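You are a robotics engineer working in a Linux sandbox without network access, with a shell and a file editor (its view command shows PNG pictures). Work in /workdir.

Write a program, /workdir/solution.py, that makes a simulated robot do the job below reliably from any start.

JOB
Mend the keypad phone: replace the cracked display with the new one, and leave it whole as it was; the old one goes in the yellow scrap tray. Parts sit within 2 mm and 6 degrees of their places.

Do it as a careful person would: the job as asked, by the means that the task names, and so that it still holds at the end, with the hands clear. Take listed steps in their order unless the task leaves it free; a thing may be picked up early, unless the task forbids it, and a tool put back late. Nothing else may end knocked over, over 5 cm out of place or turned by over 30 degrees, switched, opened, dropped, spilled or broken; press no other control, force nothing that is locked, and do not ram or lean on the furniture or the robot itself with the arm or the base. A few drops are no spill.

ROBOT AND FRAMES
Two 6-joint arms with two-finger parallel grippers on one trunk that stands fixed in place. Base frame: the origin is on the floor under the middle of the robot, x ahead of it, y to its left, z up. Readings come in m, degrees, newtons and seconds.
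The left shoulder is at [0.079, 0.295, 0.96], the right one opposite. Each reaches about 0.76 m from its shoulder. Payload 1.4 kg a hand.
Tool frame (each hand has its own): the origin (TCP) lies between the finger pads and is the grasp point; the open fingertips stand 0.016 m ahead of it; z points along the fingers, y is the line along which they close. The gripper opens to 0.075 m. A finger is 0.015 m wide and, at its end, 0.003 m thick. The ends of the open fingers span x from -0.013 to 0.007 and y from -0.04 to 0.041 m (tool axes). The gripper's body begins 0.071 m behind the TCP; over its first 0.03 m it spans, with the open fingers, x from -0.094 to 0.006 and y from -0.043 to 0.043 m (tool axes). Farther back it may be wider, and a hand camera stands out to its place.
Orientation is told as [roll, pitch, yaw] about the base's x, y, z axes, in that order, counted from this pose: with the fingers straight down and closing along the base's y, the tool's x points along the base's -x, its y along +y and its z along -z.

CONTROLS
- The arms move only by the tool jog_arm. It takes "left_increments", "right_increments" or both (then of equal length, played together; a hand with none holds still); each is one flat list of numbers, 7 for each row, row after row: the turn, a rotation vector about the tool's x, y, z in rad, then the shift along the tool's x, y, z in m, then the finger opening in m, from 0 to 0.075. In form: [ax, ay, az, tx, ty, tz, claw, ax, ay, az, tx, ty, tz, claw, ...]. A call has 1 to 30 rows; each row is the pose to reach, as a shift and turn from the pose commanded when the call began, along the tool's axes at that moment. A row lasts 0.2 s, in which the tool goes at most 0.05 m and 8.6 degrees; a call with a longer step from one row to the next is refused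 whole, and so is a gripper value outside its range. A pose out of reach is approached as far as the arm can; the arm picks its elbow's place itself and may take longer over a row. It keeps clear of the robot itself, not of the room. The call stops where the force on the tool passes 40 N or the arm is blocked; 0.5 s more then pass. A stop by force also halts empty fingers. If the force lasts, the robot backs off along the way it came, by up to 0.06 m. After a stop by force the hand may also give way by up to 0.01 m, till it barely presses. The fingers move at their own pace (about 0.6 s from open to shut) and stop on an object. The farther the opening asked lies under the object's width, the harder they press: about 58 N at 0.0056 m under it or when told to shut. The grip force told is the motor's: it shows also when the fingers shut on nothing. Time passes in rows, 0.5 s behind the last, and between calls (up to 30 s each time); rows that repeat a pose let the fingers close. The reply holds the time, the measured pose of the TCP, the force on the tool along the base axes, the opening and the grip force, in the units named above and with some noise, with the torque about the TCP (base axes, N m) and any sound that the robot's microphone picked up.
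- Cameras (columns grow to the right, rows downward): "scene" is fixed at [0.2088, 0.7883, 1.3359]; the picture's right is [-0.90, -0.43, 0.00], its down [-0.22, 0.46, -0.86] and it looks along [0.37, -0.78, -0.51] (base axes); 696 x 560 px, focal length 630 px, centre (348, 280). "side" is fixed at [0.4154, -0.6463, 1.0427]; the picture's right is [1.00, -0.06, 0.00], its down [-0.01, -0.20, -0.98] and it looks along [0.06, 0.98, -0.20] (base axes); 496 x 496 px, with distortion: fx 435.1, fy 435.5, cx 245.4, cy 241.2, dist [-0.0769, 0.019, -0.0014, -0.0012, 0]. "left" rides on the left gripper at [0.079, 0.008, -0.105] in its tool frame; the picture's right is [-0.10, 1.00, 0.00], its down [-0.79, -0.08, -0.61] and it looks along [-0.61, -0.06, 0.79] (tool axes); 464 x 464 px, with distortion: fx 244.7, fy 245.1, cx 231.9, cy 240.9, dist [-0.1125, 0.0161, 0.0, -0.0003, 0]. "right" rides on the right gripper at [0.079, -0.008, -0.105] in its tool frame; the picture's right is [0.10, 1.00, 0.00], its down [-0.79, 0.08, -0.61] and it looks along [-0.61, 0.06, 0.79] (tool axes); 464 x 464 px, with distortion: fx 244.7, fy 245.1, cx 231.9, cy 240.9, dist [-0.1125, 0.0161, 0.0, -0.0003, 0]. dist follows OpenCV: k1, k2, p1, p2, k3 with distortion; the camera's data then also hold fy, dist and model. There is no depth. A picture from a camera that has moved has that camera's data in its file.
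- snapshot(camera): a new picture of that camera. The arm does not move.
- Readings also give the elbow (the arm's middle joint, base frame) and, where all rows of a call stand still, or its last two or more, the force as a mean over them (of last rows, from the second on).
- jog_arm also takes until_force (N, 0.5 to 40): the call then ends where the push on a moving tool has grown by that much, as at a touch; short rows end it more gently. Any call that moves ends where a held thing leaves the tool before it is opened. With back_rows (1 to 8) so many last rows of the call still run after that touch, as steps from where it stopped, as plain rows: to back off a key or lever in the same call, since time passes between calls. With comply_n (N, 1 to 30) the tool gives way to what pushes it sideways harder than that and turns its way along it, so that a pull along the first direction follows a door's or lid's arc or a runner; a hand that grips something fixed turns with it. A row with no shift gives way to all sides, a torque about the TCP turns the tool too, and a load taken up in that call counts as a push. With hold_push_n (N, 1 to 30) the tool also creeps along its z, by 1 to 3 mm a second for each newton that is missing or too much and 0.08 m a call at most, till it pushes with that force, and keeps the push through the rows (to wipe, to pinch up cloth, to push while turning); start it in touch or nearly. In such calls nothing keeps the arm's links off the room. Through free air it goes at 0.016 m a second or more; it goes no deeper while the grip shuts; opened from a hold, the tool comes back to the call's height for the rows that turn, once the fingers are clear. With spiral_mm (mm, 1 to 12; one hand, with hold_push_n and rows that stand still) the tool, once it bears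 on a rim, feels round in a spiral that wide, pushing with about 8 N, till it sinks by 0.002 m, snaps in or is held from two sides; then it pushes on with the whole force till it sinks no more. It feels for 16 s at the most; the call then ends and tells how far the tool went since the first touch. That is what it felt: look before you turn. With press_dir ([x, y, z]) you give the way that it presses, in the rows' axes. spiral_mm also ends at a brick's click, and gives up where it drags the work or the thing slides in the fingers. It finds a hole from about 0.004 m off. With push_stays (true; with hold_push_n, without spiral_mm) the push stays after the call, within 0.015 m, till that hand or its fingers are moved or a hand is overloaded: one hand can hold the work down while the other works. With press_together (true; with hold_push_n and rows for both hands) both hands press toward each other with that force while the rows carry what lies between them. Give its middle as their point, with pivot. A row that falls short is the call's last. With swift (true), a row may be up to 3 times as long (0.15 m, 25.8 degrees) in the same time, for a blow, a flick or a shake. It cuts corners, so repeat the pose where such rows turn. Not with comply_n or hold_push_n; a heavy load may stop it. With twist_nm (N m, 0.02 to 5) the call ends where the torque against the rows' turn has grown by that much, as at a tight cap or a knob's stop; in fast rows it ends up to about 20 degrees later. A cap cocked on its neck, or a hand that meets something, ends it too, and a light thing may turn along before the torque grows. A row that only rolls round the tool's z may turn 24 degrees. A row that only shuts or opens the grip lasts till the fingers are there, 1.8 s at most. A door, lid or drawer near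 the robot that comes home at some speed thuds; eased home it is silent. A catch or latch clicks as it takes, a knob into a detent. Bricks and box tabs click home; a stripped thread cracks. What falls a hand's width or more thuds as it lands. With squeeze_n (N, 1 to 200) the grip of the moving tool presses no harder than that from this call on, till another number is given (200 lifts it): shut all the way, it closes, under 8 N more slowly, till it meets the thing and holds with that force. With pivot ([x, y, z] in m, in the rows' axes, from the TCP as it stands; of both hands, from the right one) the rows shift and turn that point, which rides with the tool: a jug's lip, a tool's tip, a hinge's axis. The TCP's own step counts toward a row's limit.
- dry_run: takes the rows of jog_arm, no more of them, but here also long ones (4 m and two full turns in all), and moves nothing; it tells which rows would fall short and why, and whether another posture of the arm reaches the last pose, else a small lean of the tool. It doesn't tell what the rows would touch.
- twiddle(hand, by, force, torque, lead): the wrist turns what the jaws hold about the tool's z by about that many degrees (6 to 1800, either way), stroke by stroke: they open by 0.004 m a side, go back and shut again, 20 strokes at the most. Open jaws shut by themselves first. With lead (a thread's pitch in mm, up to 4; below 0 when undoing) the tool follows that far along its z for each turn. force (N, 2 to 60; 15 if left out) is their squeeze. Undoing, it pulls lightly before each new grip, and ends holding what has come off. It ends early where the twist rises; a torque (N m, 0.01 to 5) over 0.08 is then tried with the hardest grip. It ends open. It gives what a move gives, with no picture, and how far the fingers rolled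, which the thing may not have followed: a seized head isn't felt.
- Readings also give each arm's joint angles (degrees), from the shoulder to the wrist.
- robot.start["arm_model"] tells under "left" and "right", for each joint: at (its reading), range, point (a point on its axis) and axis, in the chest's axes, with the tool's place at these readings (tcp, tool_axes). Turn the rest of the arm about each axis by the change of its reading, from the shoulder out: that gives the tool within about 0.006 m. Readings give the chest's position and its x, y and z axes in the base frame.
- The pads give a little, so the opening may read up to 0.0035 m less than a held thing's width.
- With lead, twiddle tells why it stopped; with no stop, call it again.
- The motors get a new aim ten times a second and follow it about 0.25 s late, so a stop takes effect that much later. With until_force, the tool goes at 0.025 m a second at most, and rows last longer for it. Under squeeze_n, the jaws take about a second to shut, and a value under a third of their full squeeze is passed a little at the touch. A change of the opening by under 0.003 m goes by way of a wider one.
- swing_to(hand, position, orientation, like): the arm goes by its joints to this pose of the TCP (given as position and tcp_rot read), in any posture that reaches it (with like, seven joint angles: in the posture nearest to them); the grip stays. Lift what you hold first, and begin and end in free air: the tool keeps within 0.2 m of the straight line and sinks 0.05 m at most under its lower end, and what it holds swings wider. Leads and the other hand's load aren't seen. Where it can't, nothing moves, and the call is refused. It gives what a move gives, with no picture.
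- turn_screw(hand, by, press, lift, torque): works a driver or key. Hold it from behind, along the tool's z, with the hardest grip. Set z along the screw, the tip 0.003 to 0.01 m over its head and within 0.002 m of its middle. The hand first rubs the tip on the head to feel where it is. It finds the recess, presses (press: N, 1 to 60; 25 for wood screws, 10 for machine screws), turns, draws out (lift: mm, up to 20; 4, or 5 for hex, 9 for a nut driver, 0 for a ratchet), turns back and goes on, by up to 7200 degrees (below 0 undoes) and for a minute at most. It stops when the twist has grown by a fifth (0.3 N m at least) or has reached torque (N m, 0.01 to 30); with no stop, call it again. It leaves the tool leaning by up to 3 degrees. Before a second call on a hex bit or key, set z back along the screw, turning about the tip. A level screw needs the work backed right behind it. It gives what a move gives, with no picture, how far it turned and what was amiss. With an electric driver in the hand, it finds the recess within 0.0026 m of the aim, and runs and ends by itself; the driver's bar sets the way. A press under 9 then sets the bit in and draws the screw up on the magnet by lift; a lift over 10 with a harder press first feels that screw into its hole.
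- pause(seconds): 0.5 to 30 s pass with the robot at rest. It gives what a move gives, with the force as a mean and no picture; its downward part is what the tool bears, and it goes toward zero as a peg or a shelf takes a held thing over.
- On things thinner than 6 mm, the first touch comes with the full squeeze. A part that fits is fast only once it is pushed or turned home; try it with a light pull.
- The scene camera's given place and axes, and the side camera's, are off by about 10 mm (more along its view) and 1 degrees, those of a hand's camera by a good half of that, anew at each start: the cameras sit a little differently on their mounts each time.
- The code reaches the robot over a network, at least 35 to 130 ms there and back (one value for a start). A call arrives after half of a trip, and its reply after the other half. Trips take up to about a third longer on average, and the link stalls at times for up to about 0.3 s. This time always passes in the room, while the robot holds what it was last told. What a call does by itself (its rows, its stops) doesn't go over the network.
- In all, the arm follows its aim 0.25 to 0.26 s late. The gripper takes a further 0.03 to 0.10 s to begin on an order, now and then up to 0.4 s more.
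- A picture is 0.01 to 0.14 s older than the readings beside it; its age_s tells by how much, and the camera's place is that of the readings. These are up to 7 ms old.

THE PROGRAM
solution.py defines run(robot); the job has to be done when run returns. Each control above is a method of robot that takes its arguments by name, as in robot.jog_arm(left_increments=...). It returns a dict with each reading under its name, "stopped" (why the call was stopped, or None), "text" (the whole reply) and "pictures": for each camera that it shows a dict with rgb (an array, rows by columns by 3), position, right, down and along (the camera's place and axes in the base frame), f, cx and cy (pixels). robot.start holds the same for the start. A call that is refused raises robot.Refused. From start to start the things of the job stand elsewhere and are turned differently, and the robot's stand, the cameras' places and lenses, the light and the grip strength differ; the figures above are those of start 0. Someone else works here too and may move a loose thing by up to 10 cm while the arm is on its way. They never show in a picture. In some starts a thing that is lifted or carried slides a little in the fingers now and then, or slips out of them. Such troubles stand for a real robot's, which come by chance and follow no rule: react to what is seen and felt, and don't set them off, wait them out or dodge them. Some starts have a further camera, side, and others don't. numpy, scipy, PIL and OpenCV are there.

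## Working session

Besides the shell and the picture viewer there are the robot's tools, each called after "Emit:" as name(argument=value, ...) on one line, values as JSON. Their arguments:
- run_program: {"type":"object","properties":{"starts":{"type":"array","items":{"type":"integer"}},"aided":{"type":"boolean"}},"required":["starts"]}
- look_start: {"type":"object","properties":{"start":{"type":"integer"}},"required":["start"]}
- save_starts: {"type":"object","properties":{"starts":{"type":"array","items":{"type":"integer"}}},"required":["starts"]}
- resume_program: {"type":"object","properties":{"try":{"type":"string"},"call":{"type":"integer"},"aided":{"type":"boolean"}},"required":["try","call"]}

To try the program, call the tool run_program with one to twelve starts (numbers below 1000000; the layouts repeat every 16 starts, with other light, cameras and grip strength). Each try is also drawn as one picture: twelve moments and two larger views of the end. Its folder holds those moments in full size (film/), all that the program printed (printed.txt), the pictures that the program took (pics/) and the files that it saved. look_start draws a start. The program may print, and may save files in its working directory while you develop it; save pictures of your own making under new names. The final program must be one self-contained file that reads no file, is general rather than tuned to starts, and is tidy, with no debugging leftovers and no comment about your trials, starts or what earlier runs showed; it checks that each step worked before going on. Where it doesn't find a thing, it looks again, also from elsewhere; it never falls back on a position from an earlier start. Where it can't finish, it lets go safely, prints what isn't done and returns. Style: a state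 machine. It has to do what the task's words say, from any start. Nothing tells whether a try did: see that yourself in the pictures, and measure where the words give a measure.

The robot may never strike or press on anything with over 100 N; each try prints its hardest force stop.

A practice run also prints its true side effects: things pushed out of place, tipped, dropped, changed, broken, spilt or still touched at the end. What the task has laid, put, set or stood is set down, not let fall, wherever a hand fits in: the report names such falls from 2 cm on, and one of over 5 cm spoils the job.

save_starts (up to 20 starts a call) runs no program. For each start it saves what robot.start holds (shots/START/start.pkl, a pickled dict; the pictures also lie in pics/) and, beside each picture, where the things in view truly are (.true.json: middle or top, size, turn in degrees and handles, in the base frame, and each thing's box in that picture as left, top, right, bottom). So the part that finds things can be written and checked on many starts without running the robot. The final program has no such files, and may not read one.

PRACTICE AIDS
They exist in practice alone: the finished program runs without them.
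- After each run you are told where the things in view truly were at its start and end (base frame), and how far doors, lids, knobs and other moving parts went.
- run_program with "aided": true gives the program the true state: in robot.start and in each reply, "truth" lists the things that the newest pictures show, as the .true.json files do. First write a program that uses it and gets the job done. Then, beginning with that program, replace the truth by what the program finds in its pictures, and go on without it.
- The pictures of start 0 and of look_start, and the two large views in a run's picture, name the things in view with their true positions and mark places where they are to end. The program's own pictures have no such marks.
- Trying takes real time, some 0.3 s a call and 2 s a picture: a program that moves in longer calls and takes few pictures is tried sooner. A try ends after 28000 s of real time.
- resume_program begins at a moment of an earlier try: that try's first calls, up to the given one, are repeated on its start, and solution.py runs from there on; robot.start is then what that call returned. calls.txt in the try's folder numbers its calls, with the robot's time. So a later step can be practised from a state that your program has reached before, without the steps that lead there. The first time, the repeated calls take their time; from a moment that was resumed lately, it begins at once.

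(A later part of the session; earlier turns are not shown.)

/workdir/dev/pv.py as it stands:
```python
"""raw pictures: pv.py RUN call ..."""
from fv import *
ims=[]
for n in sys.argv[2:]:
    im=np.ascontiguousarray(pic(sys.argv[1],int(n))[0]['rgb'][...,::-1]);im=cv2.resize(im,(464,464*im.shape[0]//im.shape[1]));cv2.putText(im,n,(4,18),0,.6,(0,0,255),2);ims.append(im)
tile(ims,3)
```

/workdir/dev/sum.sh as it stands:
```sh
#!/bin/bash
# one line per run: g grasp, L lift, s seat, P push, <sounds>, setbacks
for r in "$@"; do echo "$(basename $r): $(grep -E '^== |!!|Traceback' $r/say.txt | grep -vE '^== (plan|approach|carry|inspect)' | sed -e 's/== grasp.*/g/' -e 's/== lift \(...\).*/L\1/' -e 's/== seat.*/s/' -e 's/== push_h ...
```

```bash
cd /workdir; dev/sum.sh runs/031*
```

```text
031_start32:  g Lcov <pop> d | g Ldis <pop> {DROP row 9 of 13} {LOST} SEARCH {FOUND  ribbed [-9, -80, 13, 1, -15, 0]} g Ldis d g Ldis d | g g Lcra <pop> {DROP row 9 of 11} {LOST} SEARCH {FOUND  phone [-91, -116, -1, 0, 0, -39]} g Lcra d g Lcra d g g g g Lcra d SEARCH {FOUND  scrap  [-24, -14, 4, -2, -1, 14]} | g Lnew s P <snap> | g Ldis s P <snap> | g Lcov s P <pop> <snap> <pop> <snap> g Lcov s P <snap> | END 
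031_start33:  g Lcov <pop> {DROP row 4 of 16} {LOST} SEARCH {FOUND  phone [-4, 90, 0, -5, 0, -13]} g Lcov d | g Ldis <pop> {DROP row 8 of 12} {LOST} SEARCH {FOUND  ribbed [42, -80, 9, -1, 8, 5]} g Ldis d | g Lcra <pop> d | g Lnew s P <snap> | g Ldis s P <snap> | g Lcov s P <snap> | END 
031_start34:  g Lcov <pop> {DROP row 1 of 16} {LOST} SEARCH {FOUND  phone [22, 43, 18, -42, 7, 6]} g {ALT} g {ALT} g {ALT} g {ALT} g {ALT} g {ALT} g {ALT} g END {Not done: the cover is not put in its place on the ribbed mat.} {Not done: the display frame is not put in its place on the ribbed mat.} {Not done: the cracked display is not put in its place on the scrap tray.} {Not done: the new display is not put in its place on the phone.} {Not done: the display frame is not put in its place on the phone.} {Not done: the cover is not put in its place on the phone.} 
031_start35:  g Lcov <pop> {DROP row 10 of 14} {LOST} SEARCH {FOUND  ribbed [-12, 2, 8, 1, 1, -4]} g Lcov d | g <pop> Ldis {DROP row 9 of 11} {LOST} SEARCH {FOUND  ribbed [8, -34, 2, -1, 0, 2]} {ALT} g Ldis d | g Lcra <pop> {DROP row 5 of 11} {LOST} SEARCH {FOUND  phone [27, -88, -1, 0, -2, -19]} g Lcra d | g Lnew s P <snap> | g Ldis s P g Ldis s P <snap> | g Lcov s P <snap> | END 
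031_start37:  g Lcov <pop> {DROP row 14 of 15} {LOST} SEARCH {FOUND  ribbed [12, 19, 5, -12, -1, 0]} g Lcov d | g Ldis <pop> {DROP row 9 of 13} {LOST} SEARCH {FOUND  ribbed [-7, -84, 14, 25, -2, 4]} g g g Ldis d | g Lcra <pop> d g Lcra d | g Lnew {DROP row 3 of 10} {LOST} SEARCH {FOUND  spares [32, 51, 4, 0, 0, -3]} g Lnew s P <snap> | g Ldis {DROP row 11 of 13} {LOST} SEARCH {FOUND  phone [4, 46, 9, -8, 0, -1]} {ALT} g Ldis d g Ldis s P <snap> | g Lcov {DROP row 12 of 16} {LOST} SEARCH {FOUND  phone [13, 92, 1, -6, 0, -2]} g Lcov s P <snap> | END 
031_start38:  g Lcov <pop> {DROP row 7 of 14} {LOST} SEARCH {The cover is not to be found.} END {Not done: the cover is not put in its place on the ribbed mat.} {Not done: the display frame is not put in its place on the ribbed mat.} {Not done: the cracked display is not put in its place on the scrap tray.} {Not done: the new display is not put in its place on the phone.} {Not done: the display frame is not put in its place on the phone.} {Not done: the cover is not put in its place on the phone.} 
```

```bash
cd /workdir && grep -n -A70 'FOUND' runs/031_start34/say.txt | cut -c1-200 | head -150; tail -60 runs/031_start38/say.txt | cut -c1-200
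```

```text
51:== FOUND  phone [22, 43, 18, -42, 7, 6]
52-== plan cover
53-      hold 0 [np.float64(0.5), 2.0] left [0.  0.  4.2 0.  0.  0. ] stop None
54-== approach cover
55-24 swing [384.  239.4 846.7] [-0.6 -2.4  0.2] -> [383.9 239.1 846.3] [-0.6, -2.4, 0.1] 38.4
56-25 l approach.travel t 41.1 [408.8 139.1  71.  -41.4   6.7   8.4] err [ 0.7  0.8 -0. ] lag [2.3 0.3 3.8] F [-0.2, -0.5, 1.5] w 66.0 el 105
57-      26 VICE reach 35 OK 50/56 x4 d [ 0.1  8.2 -2.   0.4  1.3 -0.7] 0.5
58-      26 COVER reach 25 OK 120/123 x4 d [-11.3  -6.   -0.9  -0.3   0.5   0.2] 0.4
59-      hand in part [  2.2 -32.4  38.8   0.1  -2.2  -0.9] grip [0.  0.  4.2 0.  0.  0. ] rise -2.2 lean [0.5 1.  0. ]
60-== grasp cover
61-27 l grasp.creep t 45.8 [400.5 146.7  34.6 -41.8   7.6   7.3] err [-0.  -0.6 -0.3] lag [-1.7 -0.5  2.5] F [-2.3, -0.2, 1.8] w 66.0 el 105
62-      28 VICE reach 8 FAIL 38/39 x10 d [ 0.   0.5 -1.   0.3  0.1 -0.1] 0.5
63-      28 COVER reach 6 OK 142/142 x1 d [ 0.1  0.8 -0.4 -0.3  0.2 -0. ] 0.0
64-      hand in part [ 0.1 -0.3 15.8  0.5 -0.1 -0. ] grip [0.  0.  4.2 0.  0.  0. ] rise -2.2 lean [0.5 1.  0. ]
65-29 l grasp.creep t 48.4 [400.6 142.2  25.3 -42.    7.3   7.2] err [ 0.4  1.6 -1. ] lag [3.2 1.4 3.5] F [0.8, 0.2, 0.2] w 66.0 el 105
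66-      30 VICE reach 8 FAIL 34/35 x10 d [-1.1 -1.5 -0.8  0.3  0.  -0.3] 0.6
67-      30 COVER reach 6 OK 137/142 x1 d [-1.2 -1.4 -1.3 -0.   0.2 -0.2] 0.1
68-      hand in part [ 1.4  4.1  7.1  0.4 -0.4 -0.1] grip [0.  0.  4.2 0.  0.  0. ] rise -2.2 lean [0.5 1.  0. ]
69-== plan cover
70-      hold 1 [np.float64(4.1), 2.0] left [27.  0.  4.  0.  0.  0.] stop None
71-== ALT
72-== approach cover
73-31 swing [400.2 152.9 777.7] [-43.    6.7   7.1] -> [400.7 152.8 778.5] [-43.0, 6.8, 7.2] 51.2
74-32 l travel.move t 52.6 [398.6 142.9  61.3 -41.7   7.7   7.3] err [-2.   0.7 -1.7] lag [-4.5  0.6 -6.4] F [0.5, -0.3, -0.6] w 18.3 el 105
75-33 l approach.travel t 53.6 [425.7 141.6  71.3 -42.4   7.5   7. ] err [-0.1  1.1  0.3] lag [0.4 0.9 2.1] F [-2.5, -0.6, 0.4] w 15.1 el 96
76-      34 VICE reach 35 FAIL 38/46 x22 d [-0.9 -0.2 -1.2 -0.2  0.5 -0.2] 2.4
77-      34 VICE reach 120 FAIL 38/46 x10 d [-0.9 -0.2 -1.2 -0.2  0.5 -0.2] 2.3
78-      34 COVER reach 25 OK 133/135 x1 d [ 0.3  2.2  2.2  1.8 -0.2  0.4] 0.0
79-      hand in part [ 20.  -33.1  39.9  -1.8   0.1  -0.5] grip [27.  0.  4.  0.  0.  0.] rise -2.2 lean [0.5 1.  0. ]
80-== grasp cover
81-35 l grasp.creep t 61.9 [425.9 151.1  31.1 -40.6   7.9   7.2] err [-0.3 -0.6  0.3] lag [-0.9 -0.6  3.7] F [-1.1, -0.7, 0.6] w 15.1 el 96
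82-      36 VICE reach 8 FAIL 31/42 x9 d [ 0.8  5.  -2.5 -0.6 -0.9 -0.3] 0.5
83-      36 COVER reach 6 OK 122/123 x1 d [ 1.   0.1 -0.9  0.5 -0.1  0.1] 0.1
84-      hand in part [25.7  0.  16.5 -0.5  0.2 -0.2] grip [27.  0.  4.  0.  0.  0.] rise -2.2 lean [0.5 1.  0. ]
85-37 l grasp.creep t 64.7 [424.  145.   24.8 -40.4   8.4   7.3] err [-2.8  0.9  2.8] lag [-0.8  0.4  7.4] F [-2.9, 0.4, 2.4] w 15.1 el 96
86-      38 VICE reach 8 FAIL 22/22 x9 d [-0.6 -2.2 -1.4 -0.   0.  -0.3] 1.0
87-      38 COVER reach 6 OK 114/118 x1 d [-1.1 -1.  -1.5  0.1  0.1 -0.3] 0.1
88-      hand in part [25.1  1.   9.4 -0.3  0.6  0.5] grip [27.  0.  4.  0.  0.  0.] rise -2.2 lean [0.5 1.  0. ]
89-39 l grasp.nudge t 66.4 [424.1 144.9  24.4 -40.4   8.4   7.3]  lag [-0.7  0.3 10.5] F [-4.0, 1.5, 4.5] w 15.0 el 96
90-40 l grasp.nudge t 67.5 [424.2 144.9  24.3 -40.5   8.4   7.3]  lag [-0.5  0.3 13.7] F [-2.2, 1.5, 6.1] w 15.0 el 96
91-41 l grasp.nudge t 68.5 [424.3 144.6  24.  -40.9   8.8   7.7]  lag [-0.5  0.  16.7] F [-1.2, 4.2, 6.1] w 15.1 el 96
92-42 l grasp.nudge t 69.5 [424.4 144.6  23.6 -41.2   8.9   7.7]  lag [-0.4  0.  19.3] F [-2.4, 2.6, 7.3] w 15.0 el 96
93-43 l relax.press t 71.3 [424.6 144.8  25.7 -41.4   9.2   7.9]  lag [-0.1  1.1  0.2] F [0.2, -0.1, 0.2] w 15.1 el 96
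94-44 l grasp.grip t 72.5 [426.2 142.8  28.9 -42.4   9.    7.8]  lag [ 1.4 -0.9  3.4] F [1.5, 0.3, 0.0] w 32.8 el 96
95-45 l grasp.grip t 74.3 [427.  143.5  27.3 -42.    8.6   7.7]  lag [ 2.3 -0.2  1.8] F [2.4, 1.2, 0.3] w 15.3 el 96
96-== plan cover
97-      hold 1 [np.float64(4.0), 2.4] left [27.  0.  4.  0.  0.  0.] stop None
98-== ALT
99-== approach cover
100-46 swing [427.2 153.8 780.4] [-42.9   8.    7.5] -> [427.2 154.3 780.5] [-42.9, 8.0, 7.6] 75.9
101-47 l travel.move t 77.2 [425.5 144.4  60.8 -41.9   9.1   7.8] err [-1.4  0.6 -2.2] lag [-3.8  0.5 -7.2] F [1.1, 1.1, -2.6] w 15.4 el 95
102-48 l approach.travel t 78.0 [425.9 141.6  69.8 -40.3   7.8   7.2] err [-0.1  0.2 -1.2] lag [ 0.   1.  -4.7] F [1.4, -0.4, -1.2] w 15.4 el 95
103-      49 VICE reach 35 FAIL 39/43 x22 d [-1.  -1.6  0.4  0.9 -0.  -0. ] 1.3
104-      49 VICE reach 120 FAIL 39/43 x10 d [-1.  -1.6  0.4  0.9 -0.  -0. ] 1.5
105-      49 COVER reach 25 OK 131/133 x1 d [ 0.5 -0.6  1.5  0.6 -0.2 -0. ] 0.0
106-      hand in part [ 19.9 -29.6  40.2  -0.9   0.4  -0.1] grip [27.  0.  4.  0.  0.  0.] rise -2.2 lean [0.5 1.  0. ]
107-== grasp cover
108-50 l grasp.creep t 84.8 [425.7 148.4  31.8 -39.6   7.7   7.2] err [-1.3 -1.2  0.5] lag [ 1.7 -1.6  5.4] F [-1.8, -0.2, 0.9] w 15.4 el 96
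109-      51 VICE reach 8 FAIL 33/38 x10 d [ 0.8 -0.8 -3.2  0.1 -1.4 -0.1] 0.7
110-      51 COVER reach 6 OK 118/120 x1 d [ 1.5  1.8  0.1 -0.1 -0.   0.2] 0.0
111-      hand in part [24.3 -2.4 15.4 -0.   0.3 -0.2] grip [27.  0.  4.  0.  0.  0.] rise -2.2 lean [0.5 1.  0. ]
112-52 l grasp.creep t 87.9 [428.5 145.4  24.7 -39.6   7.4   7.6] err [0.9 0.5 2.7] lag [0.6 0.6 6.3] F [-2.9, 0.5, 2.8] w 15.3 el 96
113-      53 VICE reach 8 FAIL 22/28 x10 d [-0.5  3.1 -4.6  0.8 -1.3 -1.3] 0.7
114-      53 COVER reach 6 OK 119/122 x1 d [-1.2 -1.4 -1.8  0.   0.2 -0.1] 0.0
115-      hand in part [28.7  1.   9.4 -0.1 -0.3 -0.1] grip [27.  0.  4.  0.  0.  0.] rise -2.2 lean [0.5 1.  0. ]
116-54 l grasp.nudge t 89.6 [428.5 145.2  24.4 -39.7   7.4   7.6]  lag [0.6 0.5 9.5] F [-3.2, 0.3, 4.2] w 15.3 el 96
117-55 l grasp.nudge t 90.6 [428.5 145.   23.7 -39.8   7.4   7.6]  lag [ 0.6  0.3 12.4] F [-3.2, 1.7, 5.0] w 15.3 el 96
118-56 l grasp.nudge t 91.6 [428.5 144.8  23.5 -40.2   7.6   7.6]  lag [ 0.6  0.1 15.3] F [-4.3, 2.0, 6.8] w 15.2 el 96
119-57 l grasp.nudge t 92.6 [428.9 145.2  23.4 -40.9   8.2   7.8]  lag [ 0.9  0.4 18.2] F [-3.3, 1.7, 7.1] w 15.2 el 95
120-58 l relax.press t 94.4 [428.9 145.3  25.2 -41.    8.4   8. ]  lag [-0.4  1.  -0.1] F [0.7, 0.1, -0.4] w 15.3 el 95
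121-59 l grasp.grip t 95.6 [430.  143.5  27.9 -41.9   8.2   7.9]  lag [ 0.8 -0.8  2.5] F [0.1, 0.9, 0.9] w 32.6 el 95
      hand in part [-5.8  7.1 38.2 -1.4  0.4  0.3] grip [0.  0.  4.2 0.  0.  0. ] rise -0.1 lean [-1.6  0.  -0. ]
== grasp cover
8 l grasp.creep t 21.0 [438.3 199.8  49.1  -0.1   0.    0.1] err [ 0.3  0.3 -0.1] lag [-1.8  0.8  2.9] F [-1.1, -0.2, 0.8] w 66.1 el 84
      9 VICE reach 8 OK 125/125 x1 d [0.9 0.5 0.2 0.  0.4 0.1] 0.0
      9 COVER reach 6 OK 137/142 x1 d [ 0.5  0.  -1.   0.2  0.5 -0. ] 0.0
      hand in part [-0.7  0.  16.  -0.1 -0.4  0.1] grip [0.  0.  4.2 0.  0.  0. ] rise -0.3 lean [-1.5 -0.3 -0. ]
10 l grasp.creep t 23.1 [441.2 199.6  39.4  -0.1  -0.2   0.1] err [ 2.  -0.4  0.7] lag [ 0.5 -0.   4.1] F [0.9, 0.9, 0.8] w 66.1 el 84
      11 VICE reach 8 OK 130/132 x1 d [-0.3 -0.2 -0.4 -0.1  0.9 -0.1] 0.0
      11 COVER reach 6 OK 140/142 x1 d [-0.1  0.  -0.5  0.1 -0.2 -0. ] 0.1
      hand in part [ 1.4  0.1  6.7  0.2 -1.1  0.2] grip [0.  0.  4.2 0.  0.  0. ] rise 0.2 lean [-1.2 -1.1 -0. ]
12 l grasp.nudge t 24.2 [440.9 199.7  38.6   0.2  -1.1   0.1]  lag [0.2 0.1 4.4] F [-1.7, 1.1, 0.8] w 66.1 el 83
13 l grasp.nudge t 25.2 [442.8 199.1  38.2   0.1  -1.5   0.1]  lag [ 2.1 -0.5  4.9] F [-0.4, -0.6, 0.5] w 66.1 el 84
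14 l grasp.nudge t 26.1 [442.8 199.5  38.1   0.1  -1.4   0.1]  lag [ 2.1 -0.1  5.4] F [-0.5, 0.3, 0.8] w 66.1 el 84
15 l grasp.nudge t 27.1 [443.3 199.5  37.5  -0.   -1.5   0.2]  lag [ 2.6 -0.1  5.4] F [0.4, -0.5, 1.2] w 66.1 el 84
16 l relax.press t 28.0 [443.2 199.6  37.7   0.1  -1.5   0.2]  lag [-0.4  0.3 -1. ] F [-1.5, 0.3, 0.0] w 66.1 el 84
17 l grasp.grip t 29.6 [443.1 200.   37.9   0.2  -1.5   0.1]  lag [-0.5  0.7 -0.8] F [-2.0, 0.8, 1.0] w 47.1 el 83
      18 VICE reach 8 OK 112/115 x1 d [ 0.1  0.2  0.2 -0.  -0.1  0.1] 0.1
      18 COVER reach 6 OK 125/128 x1 d [-0.  -0.1 -0.5  0.1 -0.1 -0. ] 0.0
      hand in part [ 3.6 -0.2  4.7  0.2 -1.4  0.1] grip [0.  0.  4.2 0.  0.  0. ] rise -0.0 lean [-1.2 -1.1 -0. ]
== lift cover
   !! 19 jog_arm ['heard: pop'] None
19 l lift.move t 33.0 [441.5 200.5  59.9   0.3  -0.9   0.1] err [-1.7  0.6 -1.8] lag [-3.6  1.1 -7.2] F [-0.4, -0.1, -2.3] w 47.1 el 82
== carry cover
== DROP row 7 of 14
21 swing [380.5 476.5 804.8] [ 1.1  0.2 21.3] -> [380.8 476.6 805. ] [1.1, 0.1, 21.4] 37.0
21 l carry.travel t 37.0 [380.7 476.9  50.    0.1  -1.1  21.4] err [ -6.3 -21.4   2. ] lag [0.3 0.1 0.2] F [0.0, 0.7, 0.6] w 35.0 el 93
== Setback: the arm stopped: emulated slip, left the tool.
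== recover cover
22 l still_holds.grip t 37.9 [380.6 476.9  50.    0.1  -1.1  21.4]  lag [0.2 0.1 0.2] F [0.2, 0.9, -0.8] w 35.0 el 93
== search cover
23 l search.travel t 39.5 [378.9 475.4  91.1   0.3  -0.1  -0.2] err [ 1.8 -0.3  1.1] lag [-0.1 -0.6 -4.1] F [2.8, 1.4, -1.1] w 35.0 el 90
24 l search.grip t 41.0 [378.9 475.9  91.    0.3  -0.2  -0.3]  lag [-0.2 -0.1 -4.2] F [0.6, 1.4, 0.2] w 75.1 el 90
      25 RIBBED_MAT reach 35 OK 164/190 x4 d [-2.3 -6.4  1.6  0.3 -0.5 -0.2] 0.9
      25 COVER reach 120 FAIL 129/131 x49 d [ -17.3 -131.9    4.6    1.5   -1.7  -16.2] 39.0
26 l search.travel t 65.0 [376.7 564.6  90.3  -0.1   0.3  -0.1] err [-0.4 -1.1  0.3] lag [ 1.6 -1.9  2.9] F [-4.5, -3.7, -0.1] w 75.1 el 73
27 l search.grip t 65.9 [376.8 564.9  90.4   0.    0.2  -0.1]  lag [ 1.7 -1.6  3. ] F [-3.8, -1.7, 0.2] w 75.1 el 73
      28 RIBBED_MAT reach 35 OK 100/126 x22 d [-0.3  0.8  0.4  0.6  0.2  0.1] 1.7
      28 COVER reach 120 FAIL 71/132 x49 d [-28.7 -71.1   1.9  12.9   0.4   1.5] 24.9
29 l search.travel t 91.5 [376.9 385.   88.    0.2   0.    0.1] err [-0.2 -0.6 -2. ] lag [-1.2 -0.4 -3.9] F [3.4, 1.0, -0.2] w 75.1 el 100
30 l search.grip t 92.5 [376.9 384.8  87.9   0.2   0.    0.1]  lag [-1.2 -0.6 -4. ] F [3.4, 1.3, -0.1] w 75.1 el 100
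      31 RIBBED_MAT reach 35 OK 133/166 x22 d [ 1.4 -0.3 -0.9 -0.   0.5 -0.1] 1.4
      31 COVER reach 120 FAIL 142/142 x49 d [ 18.1 -49.5   1.9  -0.3  -3.4 -15.9] 21.3
32 l search.travel t 113.8 [286.1 476.8  90.7   0.3  -0.5   0.3] err [-1.1  1.2  0.7] lag [-1.6  0.5 -0.5] F [3.8, 1.9, -1.2] w 75.1 el 114
33 l search.grip t 114.8 [286.4 477.1  90.5   0.4  -0.5   0.3]  lag [-1.3  0.7 -0.7] F [2.9, 1.3, 0.6] w 75.1 el 114
      34 RIBBED_MAT reach 35 OK 112/119 x1 d [ 0.5  0.6 -1.1 -0.4 -0.6  0.1] 0.0
      34 COVER reach 120 FAIL 87/142 x49 d [110.1 -23.1 -18.8  10.1  -9.    4.5] 19.5
35 l search.travel t 135.2 [455.7 474.4  91.   -0.3   0.    0.1] err [-1.4 -1.2  1. ] lag [-1.2  2.1  3.9] F [-7.8, -3.0, 0.2] w 75.1 el 61
36 l search.grip t 136.2 [456.1 474.5  91.   -0.2  -0.1   0.1]  lag [-0.8  2.1  3.9] F [-4.9, -1.7, -0.3] w 75.1 el 61
      37 RIBBED_MAT reach 35 OK 126/164 x22 d [-1.6 -1.5  2.8  0.1  0.2 -0.3] 1.3
      37 COVER reach 120 FAIL 140/142 x49 d [ -91.7 -103.9    4.4    1.5   -1.9  -16.3] 23.6
== The cover is not to be found.
== finish cover
38 l withdraw.move t 158.9 [457.1 475.4  89.3  -0.2  -0.4   0.2] err [1.1 0.8 0.9] lag [1.1 0.8 0.9] F [2.7, 0.9, 0.7] w 75.1 el 60
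39 l withdraw.travel t 161.8 [270.9 369.8 199.8   0.2  -0.3   0.1] err [ 0.9 -0.2 -0.2] lag [ 4.1  0.6 -1.4] F [2.5, 0.3, 0.1] w 75.1 el 111
== Not done: the cover is not put in its place on the ribbed mat.
== Not done: the display frame is not put in its place on the ribbed mat.
== Not done: the cracked display is not put in its place on the scrap tray.
== Not done: the new display is not put in its place on the phone.
== Not done: the display frame is not put in its place on the phone.
== Not done: the cover is not put in its place on the phone.
```

```bash
cd /workdir && python3 dev/pv.py 031_start34 23 26 30 38 && grep -E 'hand in part|grasp.grip|hold ' runs/031_start34/say.txt | cut -c1-150 | tail -42
```

```text
      hold 1 [np.float64(4.1), 2.0] left [27.  0.  4.  0.  0.  0.] stop None
      hand in part [ 20.  -33.1  39.9  -1.8   0.1  -0.5] grip [27.  0.  4.  0.  0.  0.] rise -2.2 lean [0.5 1.  0. ]
      hand in part [25.7  0.  16.5 -0.5  0.2 -0.2] grip [27.  0.  4.  0.  0.  0.] rise -2.2 lean [0.5 1.  0. ]
      hand in part [25.1  1.   9.4 -0.3  0.6  0.5] grip [27.  0.  4.  0.  0.  0.] rise -2.2 lean [0.5 1.  0. ]
44 l grasp.grip t 72.5 [426.2 142.8  28.9 -42.4   9.    7.8]  lag [ 1.4 -0.9  3.4] F [1.5, 0.3, 0.0] w 32.8 el 96
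45 l grasp.grip t 74.3 [427.  143.5  27.3 -42.    8.6   7.7]  lag [ 2.3 -0.2  1.8] F [2.4, 1.2, 0.3] w 15.3 el 96
      hold 1 [np.float64(4.0), 2.4] left [27.  0.  4.  0.  0.  0.] stop None
      hand in part [ 19.9 -29.6  40.2  -0.9   0.4  -0.1] grip [27.  0.  4.  0.  0.  0.] rise -2.2 lean [0.5 1.  0. ]
      hand in part [24.3 -2.4 15.4 -0.   0.3 -0.2] grip [27.  0.  4.  0.  0.  0.] rise -2.2 lean [0.5 1.  0. ]
      hand in part [28.7  1.   9.4 -0.1 -0.3 -0.1] grip [27.  0.  4.  0.  0.  0.] rise -2.2 lean [0.5 1.  0. ]
59 l grasp.grip t 95.6 [430.  143.5  27.9 -41.9   8.2   7.9]  lag [ 0.8 -0.8  2.5] F [0.1, 0.9, 0.9] w 32.6 el 95
60 l grasp.grip t 97.9 [430.5 144.3  26.8 -41.5   8.    8. ]  lag [1.2 0.  1.5] F [-0.1, 0.5, 0.3] w 14.7 el 95
      hold 1 [np.float64(3.9), 2.8] left [27.  0.  4.  0.  0.  0.] stop None
      hand in part [ 20.3 -29.5  40.8   0.1   0.2   1.1] grip [27.  0.  4.  0.  0.  0.] rise -2.2 lean [0.5 1.  0. ]
      hand in part [25.6 -2.1 16.   0.6 -0.1 -0.4] grip [27.  0.  4.  0.  0.  0.] rise -2.2 lean [0.5 1.  0. ]
      hand in part [27.5  2.3  9.3  0.5 -0.2 -0.1] grip [27.  0.  4.  0.  0.  0.] rise -2.2 lean [0.5 1.  0. ]
74 l grasp.grip t 119.9 [427.9 145.7  24.7 -40.9   8.    7.4]  lag [-0.2  1.5 -0.2] F [-2.1, 0.2, 0.1] w 33.0 el 95
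75 l grasp.grip t 121.1 [427.9 145.3  24.8 -40.9   8.    7.4]  lag [-0.2  1.1 -0.1] F [-0.3, 0.3, 0.4] w 15.2 el 95
      hold 1 [np.float64(3.7), 3.2] left [27.  0.  4.  0.  0.  0.] stop None
      hand in part [ 20.  -29.8  40.5   1.    0.4   0.5] grip [27.  0.  4.  0.  0.  0.] rise -3.0 lean [-0.2  0.8  0. ]
      hand in part [26.4 -1.5 14.5  1.  -0.3 -0.6] grip [27.  0.  4.  0.  0.  0.] rise -3.0 lean [-0.2  0.8  0. ]
      hand in part [29.6  1.1  9.4  0.6 -1.  -0.4] grip [27.  0.  4.  0.  0.  0.] rise -3.0 lean [-0.2  0.8  0. ]
89 l grasp.grip t 139.4 [431.1 142.9  26.3 -44.6   7.5   7.2]  lag [0.8 0.1 1.5] F [2.1, 0.6, -0.2] w 33.3 el 96
90 l grasp.grip t 140.8 [430.5 143.   25.9 -44.6   7.5   7.1]  lag [0.2 0.2 1.1] F [2.2, 1.2, -1.6] w 15.1 el 96
      hold 1 [np.float64(5.1), 3.6] left [27.  0.  4.  0.  0.  0.] stop None
      hand in part [ 21.5 -32.6  38.2   4.    3.1   1. ] grip [27.  0.  4.  0.  0.  0.] rise -3.0 lean [-0.2  0.8  0. ]
      hand in part [25.8 -0.4 13.9  1.5 -0.1 -0.3] grip [27.  0.  4.  0.  0.  0.] rise -3.0 lean [-0.2  0.8  0. ]
      hand in part [28.6  0.6  9.4  0.9 -0.7 -0.3] grip [27.  0.  4.  0.  0.  0.] rise -3.0 lean [-0.2  0.8  0. ]
104 l grasp.grip t 163.4 [429.2 142.4  26.  -49.5   6.5   8.4]  lag [0.1 0.8 0.1] F [-0.7, 0.3, -0.4] w 32.7 el 100
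105 l grasp.grip t 164.8 [429.2 142.4  25.9 -49.5   6.4   8.3]  lag [ 0.1  0.8 -0. ] F [-0.6, 0.9, 0.7] w 15.0 el 100
      hold 1 [np.float64(8.0), 4.0] left [27.  0.  4.  0.  0.  0.] stop None
      hand in part [ 22.1 -34.   36.2   0.4  -0.4   1.2] grip [27.  0.  4.  0.  0.  0.] rise -3.0 lean [-0.2  0.8  0. ]
      hand in part [28.  -1.6 14.4  0.6 -0.5 -0.9] grip [27.  0.  4.  0.  0.  0.] rise -3.0 lean [-0.2  0.8  0. ]
      hand in part [27.2 -0.2  9.3  0.3 -0.1  0.3] grip [27.  0.  4.  0.  0.  0.] rise -3.0 lean [-0.2  0.8  0. ]
119 l grasp.grip t 187.1 [428.2 139.1  28.9 -52.    6.8   6.9]  lag [ 0.1 -0.4  2. ] F [0.0, 1.1, -0.8] w 32.8 el 99
120 l grasp.grip t 189.1 [428.8 139.6  28.2 -51.9   6.4   6.8]  lag [0.7 0.1 1.3] F [0.1, 0.1, 0.2] w 14.4 el 99
      hold 1 [np.float64(8.8), 4.4] left [27.  0.  4.  0.  0.  0.] stop None
      hand in part [ 21.2 -34.4  34.4   0.7   0.8   1.1] grip [27.  0.  4.  0.  0.  0.] rise -3.0 lean [-0.2  0.8  0. ]
      hand in part [25.3 -0.5 13.8  0.7 -0.  -0.4] grip [27.  0.  4.  0.  0.  0.] rise -3.0 lean [-0.2  0.8  0. ]
      hand in part [28.7  2.6  9.4  0.5 -0.6  0. ] grip [27.  0.  4.  0.  0.  0.] rise -3.0 lean [-0.2  0.8  0. ]
134 l grasp.grip t 210.8 [430.1 141.2  27.5 -53.2   6.5   6.7]  lag [ 0.3 -0.1  2.7] F [1.2, 0.1, 0.3] w 32.5 el 98
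135 l grasp.grip t 212.8 [428.7 141.7  26.4 -52.6   6.7   6.6]  lag [-1.   0.4  1.6] F [-2.0, 0.2, 0.7] w 14.5 el 99
```

View /tmp/a.png

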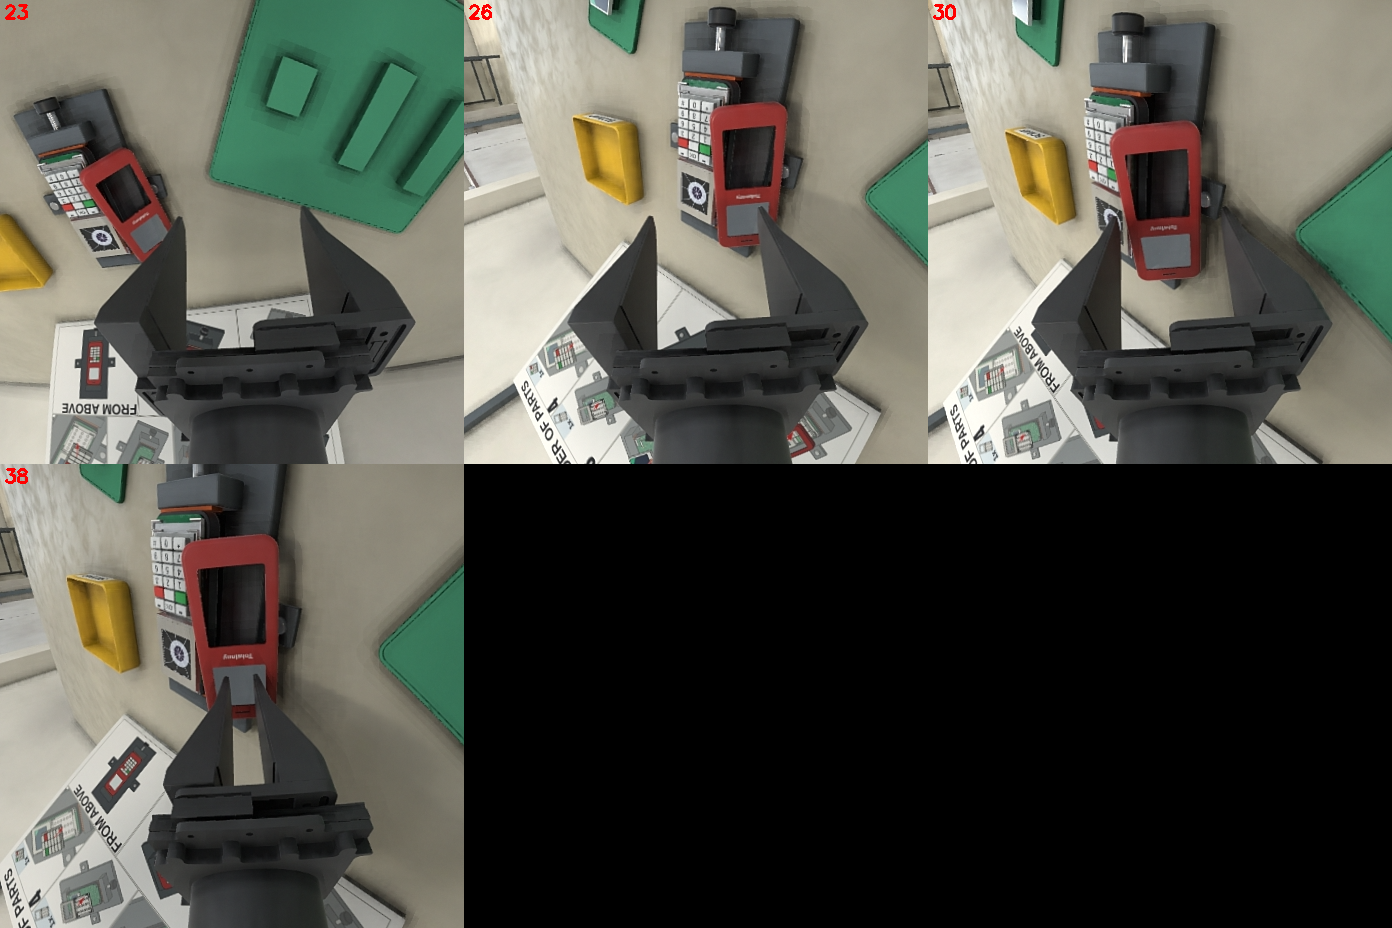

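```bash
cd /workdir && n=$(grep -n '== push_home cover' runs/031_start32/say.txt | head -1 | cut -d: -f1); sed -n "$((n-12)),$((n+75))p" runs/031_start32/say.txt | cut -c1-190
```

```text
== carry cover
334 l travel.move t 767.8 [544.  543.1  44.1  -0.1 -23.2  -2.1] err [-1.1 -1.1 -3.9] lag [ -2.9  -1.9 -10.8] F [-3.3, -1.3, -0.8] w 47.1 el 63
335 l carry.travel t 771.6 [541.  200.1  62.9  -0.9 -24.2  -2.8] err [-0.9 -0.6 -0.1] lag [0.4 0.2 3.5] F [-5.0, 1.0, 1.1] w 47.1 el 88
      336 COVER reach 15 OK 120/126 x1 d [ 0.1  0.1 -0.1  0.7 -0.   0.1] 0.0
      held [  0.3   0.    5.2  -1.6 -24.3   0.5]
      336 VICE reach 35 OK 105/106 x1 d [-1.6  0.  -4.1  0.8  1.1 -0.1] 0.0
== seat cover
337 l seat.creep t 774.9 [542.5 200.2  50.9  -1.7 -24.6  -2.6] err [1.1 0.4 1.7] lag [-1.   0.8  4.4] F [-2.3, 0.2, 1.3] w 47.1 el 88
      338 COVER reach 15 OK 115/126 x1 d [-0.1  0.   0.1  0.2 -0.   0.1] 0.0
      held [  0.4  -0.    5.1  -1.9 -24.3   0.6]
      338 VICE reach 8 OK 107/108 x1 d [ 0.   0.5  0.7 -0.   0.1  0. ] 0.0
      seat error [ 0.5 -0.2 12.1  0.2 -0.5  0.2]
== push_home cover
      seat error [ 0.5 -0.2 12.1  0.2 -0.5  0.2]
339 l push_home.creep t 777.5 [543.2 200.5  41.5  -1.9 -24.5  -2.7] err [1.5 0.3 3.4] lag [ 3.  -0.1  8.8] F [0.9, -0.6, 1.7] w 47.1 el 88
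   !! 340 jog_arm ['heard: pop'] None
340 l push_home.press t 781.3 [540.9 200.3  39.1  -1.8 -23.9  -2.6]  lag [22.6 -5.2 22.2] F [-0.2, 0.2, 3.9] w 47.1 el 88
      seat error [-0.8 -0.1  1.   0.1  0.3  0.1]
   !! 341 jog_arm ['heard: snap'] None
341 l push_home.press t 784.7 [540.5 200.   38.3  -1.8 -23.9  -2.6]  lag [37.  -7.7 34.3] F [0.2, -0.1, 8.8] w 47.1 el 88
      seat error [-1.2 -0.4  0.2  0.1  0.3  0.1]
   !! 342 jog_arm ['heard: pop'] None
342 l push_home.press t 788.1 [539.9 200.9  37.6  -1.9 -23.7  -2.5]  lag [49.9 -9.1 44.7] F [1.0, 0.4, 10.3] w 47.1 el 88
      seat error [-1.8  0.4 -0.5 -0.   0.5  0.2]
   !! 343 jog_arm ['heard: snap'] None
343 l push_home.press t 790.5 [541.2 200.5  38.9  -1.9 -24.   -2.5]  lag [25.8 -5.2 25.2] F [3.3, -0.2, 6.6] w 47.1 el 88
      344 COVER reach 15 OK 121/126 x1 d [-0.3 -0.1  0.1 -0.   1.4  0. ] 0.0
      held [  0.6   0.1   5.   -1.8 -25.6   0.6]
      344 VICE reach 8 OK 113/114 x1 d [-1.  -0.  -0.8  0.   0.2  0.1] 0.0
      seat error [-0.5  0.1  2.  -0.1  1.4  0.1]
345 l let_go.grip t 791.9 [521.8 204.2  21.9  -1.1 -19.9  -3. ]  lag [ 6.3 -1.5  7.4] F [-1.4, 0.1, 0.7] w 66.1 el 89
346 swing [516.6 204.4 773.6] [  0.5 -20.1  -3.5] -> [517.  204.5 774.1] [0.5, -20.2, -3.5] 792.7
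347 l let_go.move t 795.1 [520.  205.1  59.4  -1.  -19.4  -3. ] err [-2.2  0.7 -3.6] lag [-4.1  1.3 -9.8] F [-1.2, -0.6, -1.9] w 66.1 el 86
== inspect cover
      348 VICE reach 35 OK 126/138 x1 d [ 1.  -1.3  1.6 -0.4 -0.3 -0.1] 0.1
      348 COVER reach 20 OK 139/142 x1 d [-0.9 -0.1  0.2  0.2 -1.3 -0. ] 0.0
      hand in part [-20.4   4.6  22.9  -0.8 -19.3   0.2] grip [  0.    0.    6.9   0.  -24.    0. ] rise 0.9 lean [-1.1  0.3  0. ]
== plan cover
      hold 0 [0.0, np.float64(5.6)] left [  0.    0.    5.6   0.  -12.    0. ] stop None
== approach cover
349 swing [514.5 205.4 811.3] [  0.5 -19.6  -3.5] -> [514.9 205.4 810.8] [0.6, -19.6, -3.5] 797.2
350 l approach.travel t 798.2 [538.6 199.   70.8   0.1 -11.8  -3.3] err [-1.  -0.6 -0.2] lag [0.7 0.4 3.2] F [-5.1, 0.2, 0.0] w 66.1 el 62
      351 VICE reach 35 OK 148/152 x1 d [-0.5 -0.2 -0.7 -0.4 -0.1 -0.1] 0.0
      351 COVER reach 25 OK 140/142 x1 d [ 0.3  0.2  0.4 -0.   0.4 -0.1] 0.0
      hand in part [ -1.3  -0.9  36.4   0.2 -12.2   0.2] grip [  0.    0.    5.6   0.  -12.    0. ] rise 1.7 lean [-0.8  0.4  0. ]
== grasp cover
352 l grasp.creep t 801.6 [539.6 199.9  53.9   0.3 -11.7  -3.4] err [ 0.  -0.   0.7] lag [ 2.  -0.5  7.1] F [-3.0, 1.4, 2.0] w 66.1 el 63
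      353 VICE reach 8 OK 124/142 x1 d [0.2 1.1 0.4 0.1 0.  0.1] 0.0
      353 COVER reach 6 OK 139/142 x1 d [ 0.6  0.  -1.  -0.3 -0.2 -0.1] 0.0
      hand in part [ -0.9  -1.2  19.2   0.3 -12.1   0. ] grip [  0.    0.    5.6   0.  -12.    0. ] rise 1.2 lean [-0.9  0.4  0. ]
354 l grasp.creep t 804.2 [541.1 200.2  43.9  -0.1 -12.1  -3.5] err [ 0.8 -0.8  2.2] lag [ 2.8 -1.3  8.6] F [0.4, 0.3, 1.3] w 66.1 el 64
      355 VICE reach 8 OK 121/138 x1 d [ 0.1  0.7 -0.1  0.   0.   0. ] 0.0
      355 COVER reach 6 OK 135/142 x1 d [-0.1 -0.1  0.1 -0.1  0.   0.1] 0.0
      hand in part [  0.7  -1.4   9.3   0.  -12.5  -0.2] grip [  0.    0.    5.6   0.  -12.    0. ] rise 1.3 lean [-0.9  0.4  0. ]
356 l grasp.nudge t 805.4 [541.  200.   41.   -0.2 -12.   -3.5]  lag [ 2.7 -1.5  8. ] F [0.3, 0.7, 1.8] w 66.1 el 65
357 l grasp.nudge t 806.4 [541.5 200.   40.1  -0.2 -12.1  -3.5]  lag [ 3.2 -1.5  7.5] F [0.1, -0.7, 0.6] w 66.1 el 65
358 l relax.press t 807.7 [542.  199.8  39.9  -0.2 -12.2  -3.4]  lag [-0.7  0.  -2. ] F [-4.7, 1.1, -0.5] w 66.1 el 65
359 l grasp.grip t 809.3 [542.4 199.9  41.3   0.  -12.3  -3.5]  lag [-0.2  0.2 -0.6] F [0.5, -0.6, -0.2] w 46.9 el 64
      360 VICE reach 8 OK 116/123 x1 d [-0.1 -1.4  0.2 -0.   0.1 -0.1] 0.0
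      360 COVER reach 6 OK 117/128 x1 d [-0.5 -0.3  1.5  0.2 -0.1  0. ] 0.0
      hand in part [  2.4   0.1   4.9   0.1 -12.6  -0.1] grip [  0.    0.    5.6   0.  -12.    0. ] rise 1.1 lean [-0.9  0.3  0. ]
== lift cover
361 l lift.move t 811.7 [539.6 201.2  60.3   0.2 -11.5  -3.5] err [-2.7  1.1 -4.7] lag [ -4.3   1.6 -11.2] F [-2.4, 0.3, -1.5] w 46.9 el 62
== carry cover
362 l carry.travel t 812.5 [543.1 199.6  61.4   0.1 -12.3  -3.6] err [-0.1 -0.4 -1.6] lag [-1.5  0.2 -5.1] F [6.5, -2.1, -1.0] w 46.9 el 62
      363 COVER reach 15 OK 122/127 x1 d [-0.3  0.1  0.2  0.2  0.1  0.1] 0.0
      held [  2.6   0.1   4.7  -0.1 -12.7  -0.2]
      363 VICE reach 35 OK 109/119 x1 d [ 0.2  0.1 -0.   0.  -0.2 -0.1] 0.1
== seat cover
364 l seat.creep t 815.2 [543.1 199.8  47.8  -0.1 -12.6  -3.6] err [-0.4 -0.2 -0.9] lag [ 1.6 -0.6  5.6] F [1.0, 0.4, 0.4] w 46.9 el 65
      365 COVER reach 15 OK 123/128 x1 d [ 0.  -0.1 -0.1  0.2 -0.1  0. ] 0.0
      held [  2.6   0.2   4.7  -0.4 -12.7  -0.1]
      365 VICE reach 8 OK 119/125 x1 d [-0.4  0.4 -0.2  0.1  0.2  0.1] 0.0
      seat error [-0.5 -0.9 10.2  0.1 -0.2 -0. ]
== push_home cover
      seat error [-0.5 -0.9 10.2  0.1 -0.2 -0. ]
366 l push_home.creep t 817.4 [543.6 201.   39.6  -0.3 -12.9  -3.5] err [0.3 0.6 1.8] lag [2.5 0.1 8.2] F [1.0, -0.1, 2.4] w 46.9 el 66
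   !! 367 jog_arm ['heard: snap'] None
367 l push_home.press t 820.8 [542.5 201.1  37.7  -0.3 -12.7  -3.5]  lag [14.4 -2.9 19.4] F [-0.2, -0.1, 5.7] w 46.9 el 66
368 l let_go.grip t 822.0 [537.7 202.   30.3  -0.1 -11.6  -3.6]  lag [ 9.7 -2.  12. ] F [-0.5, 0.7, 1.8] w 65.8 el 66
369 swing [534.6 202.  783.6] [  0.8 -12.   -3.8] -> [533.7 202.1 781.9] [0.8, -11.8, -3.8] 822.8
370 l let_go.move t 824.8 [534.  202.4  58.5  -0.  -10.7  -3.6] err [-2.8  0.2 -4.5] lag [ -4.5   0.7 -10.8] F [0.6, 0.5, -1.9] w 65.8 el 63
== inspect cover
      371 VICE reach 35 OK 141/147 x1 d [ 0.3 -0.4  0.8 -0.2 -0.3 -0.1] 0.0
      371 COVER reach 20 OK 140/142 x1 d [ 0.7 -0.5  0.8 -0.2  0.5 -0.1] 0.0
      hand in part [ -7.2   2.1  24.3   0.3 -10.8  -0.2] grip [  0.    0.    5.6   0.  -12.    0. ] rise 0.6 lean [-0.8  0.6  0. ]
      seat error [-0.1  0.1  0.7 -0.1  0.5 -0. ]
== advance cover
```

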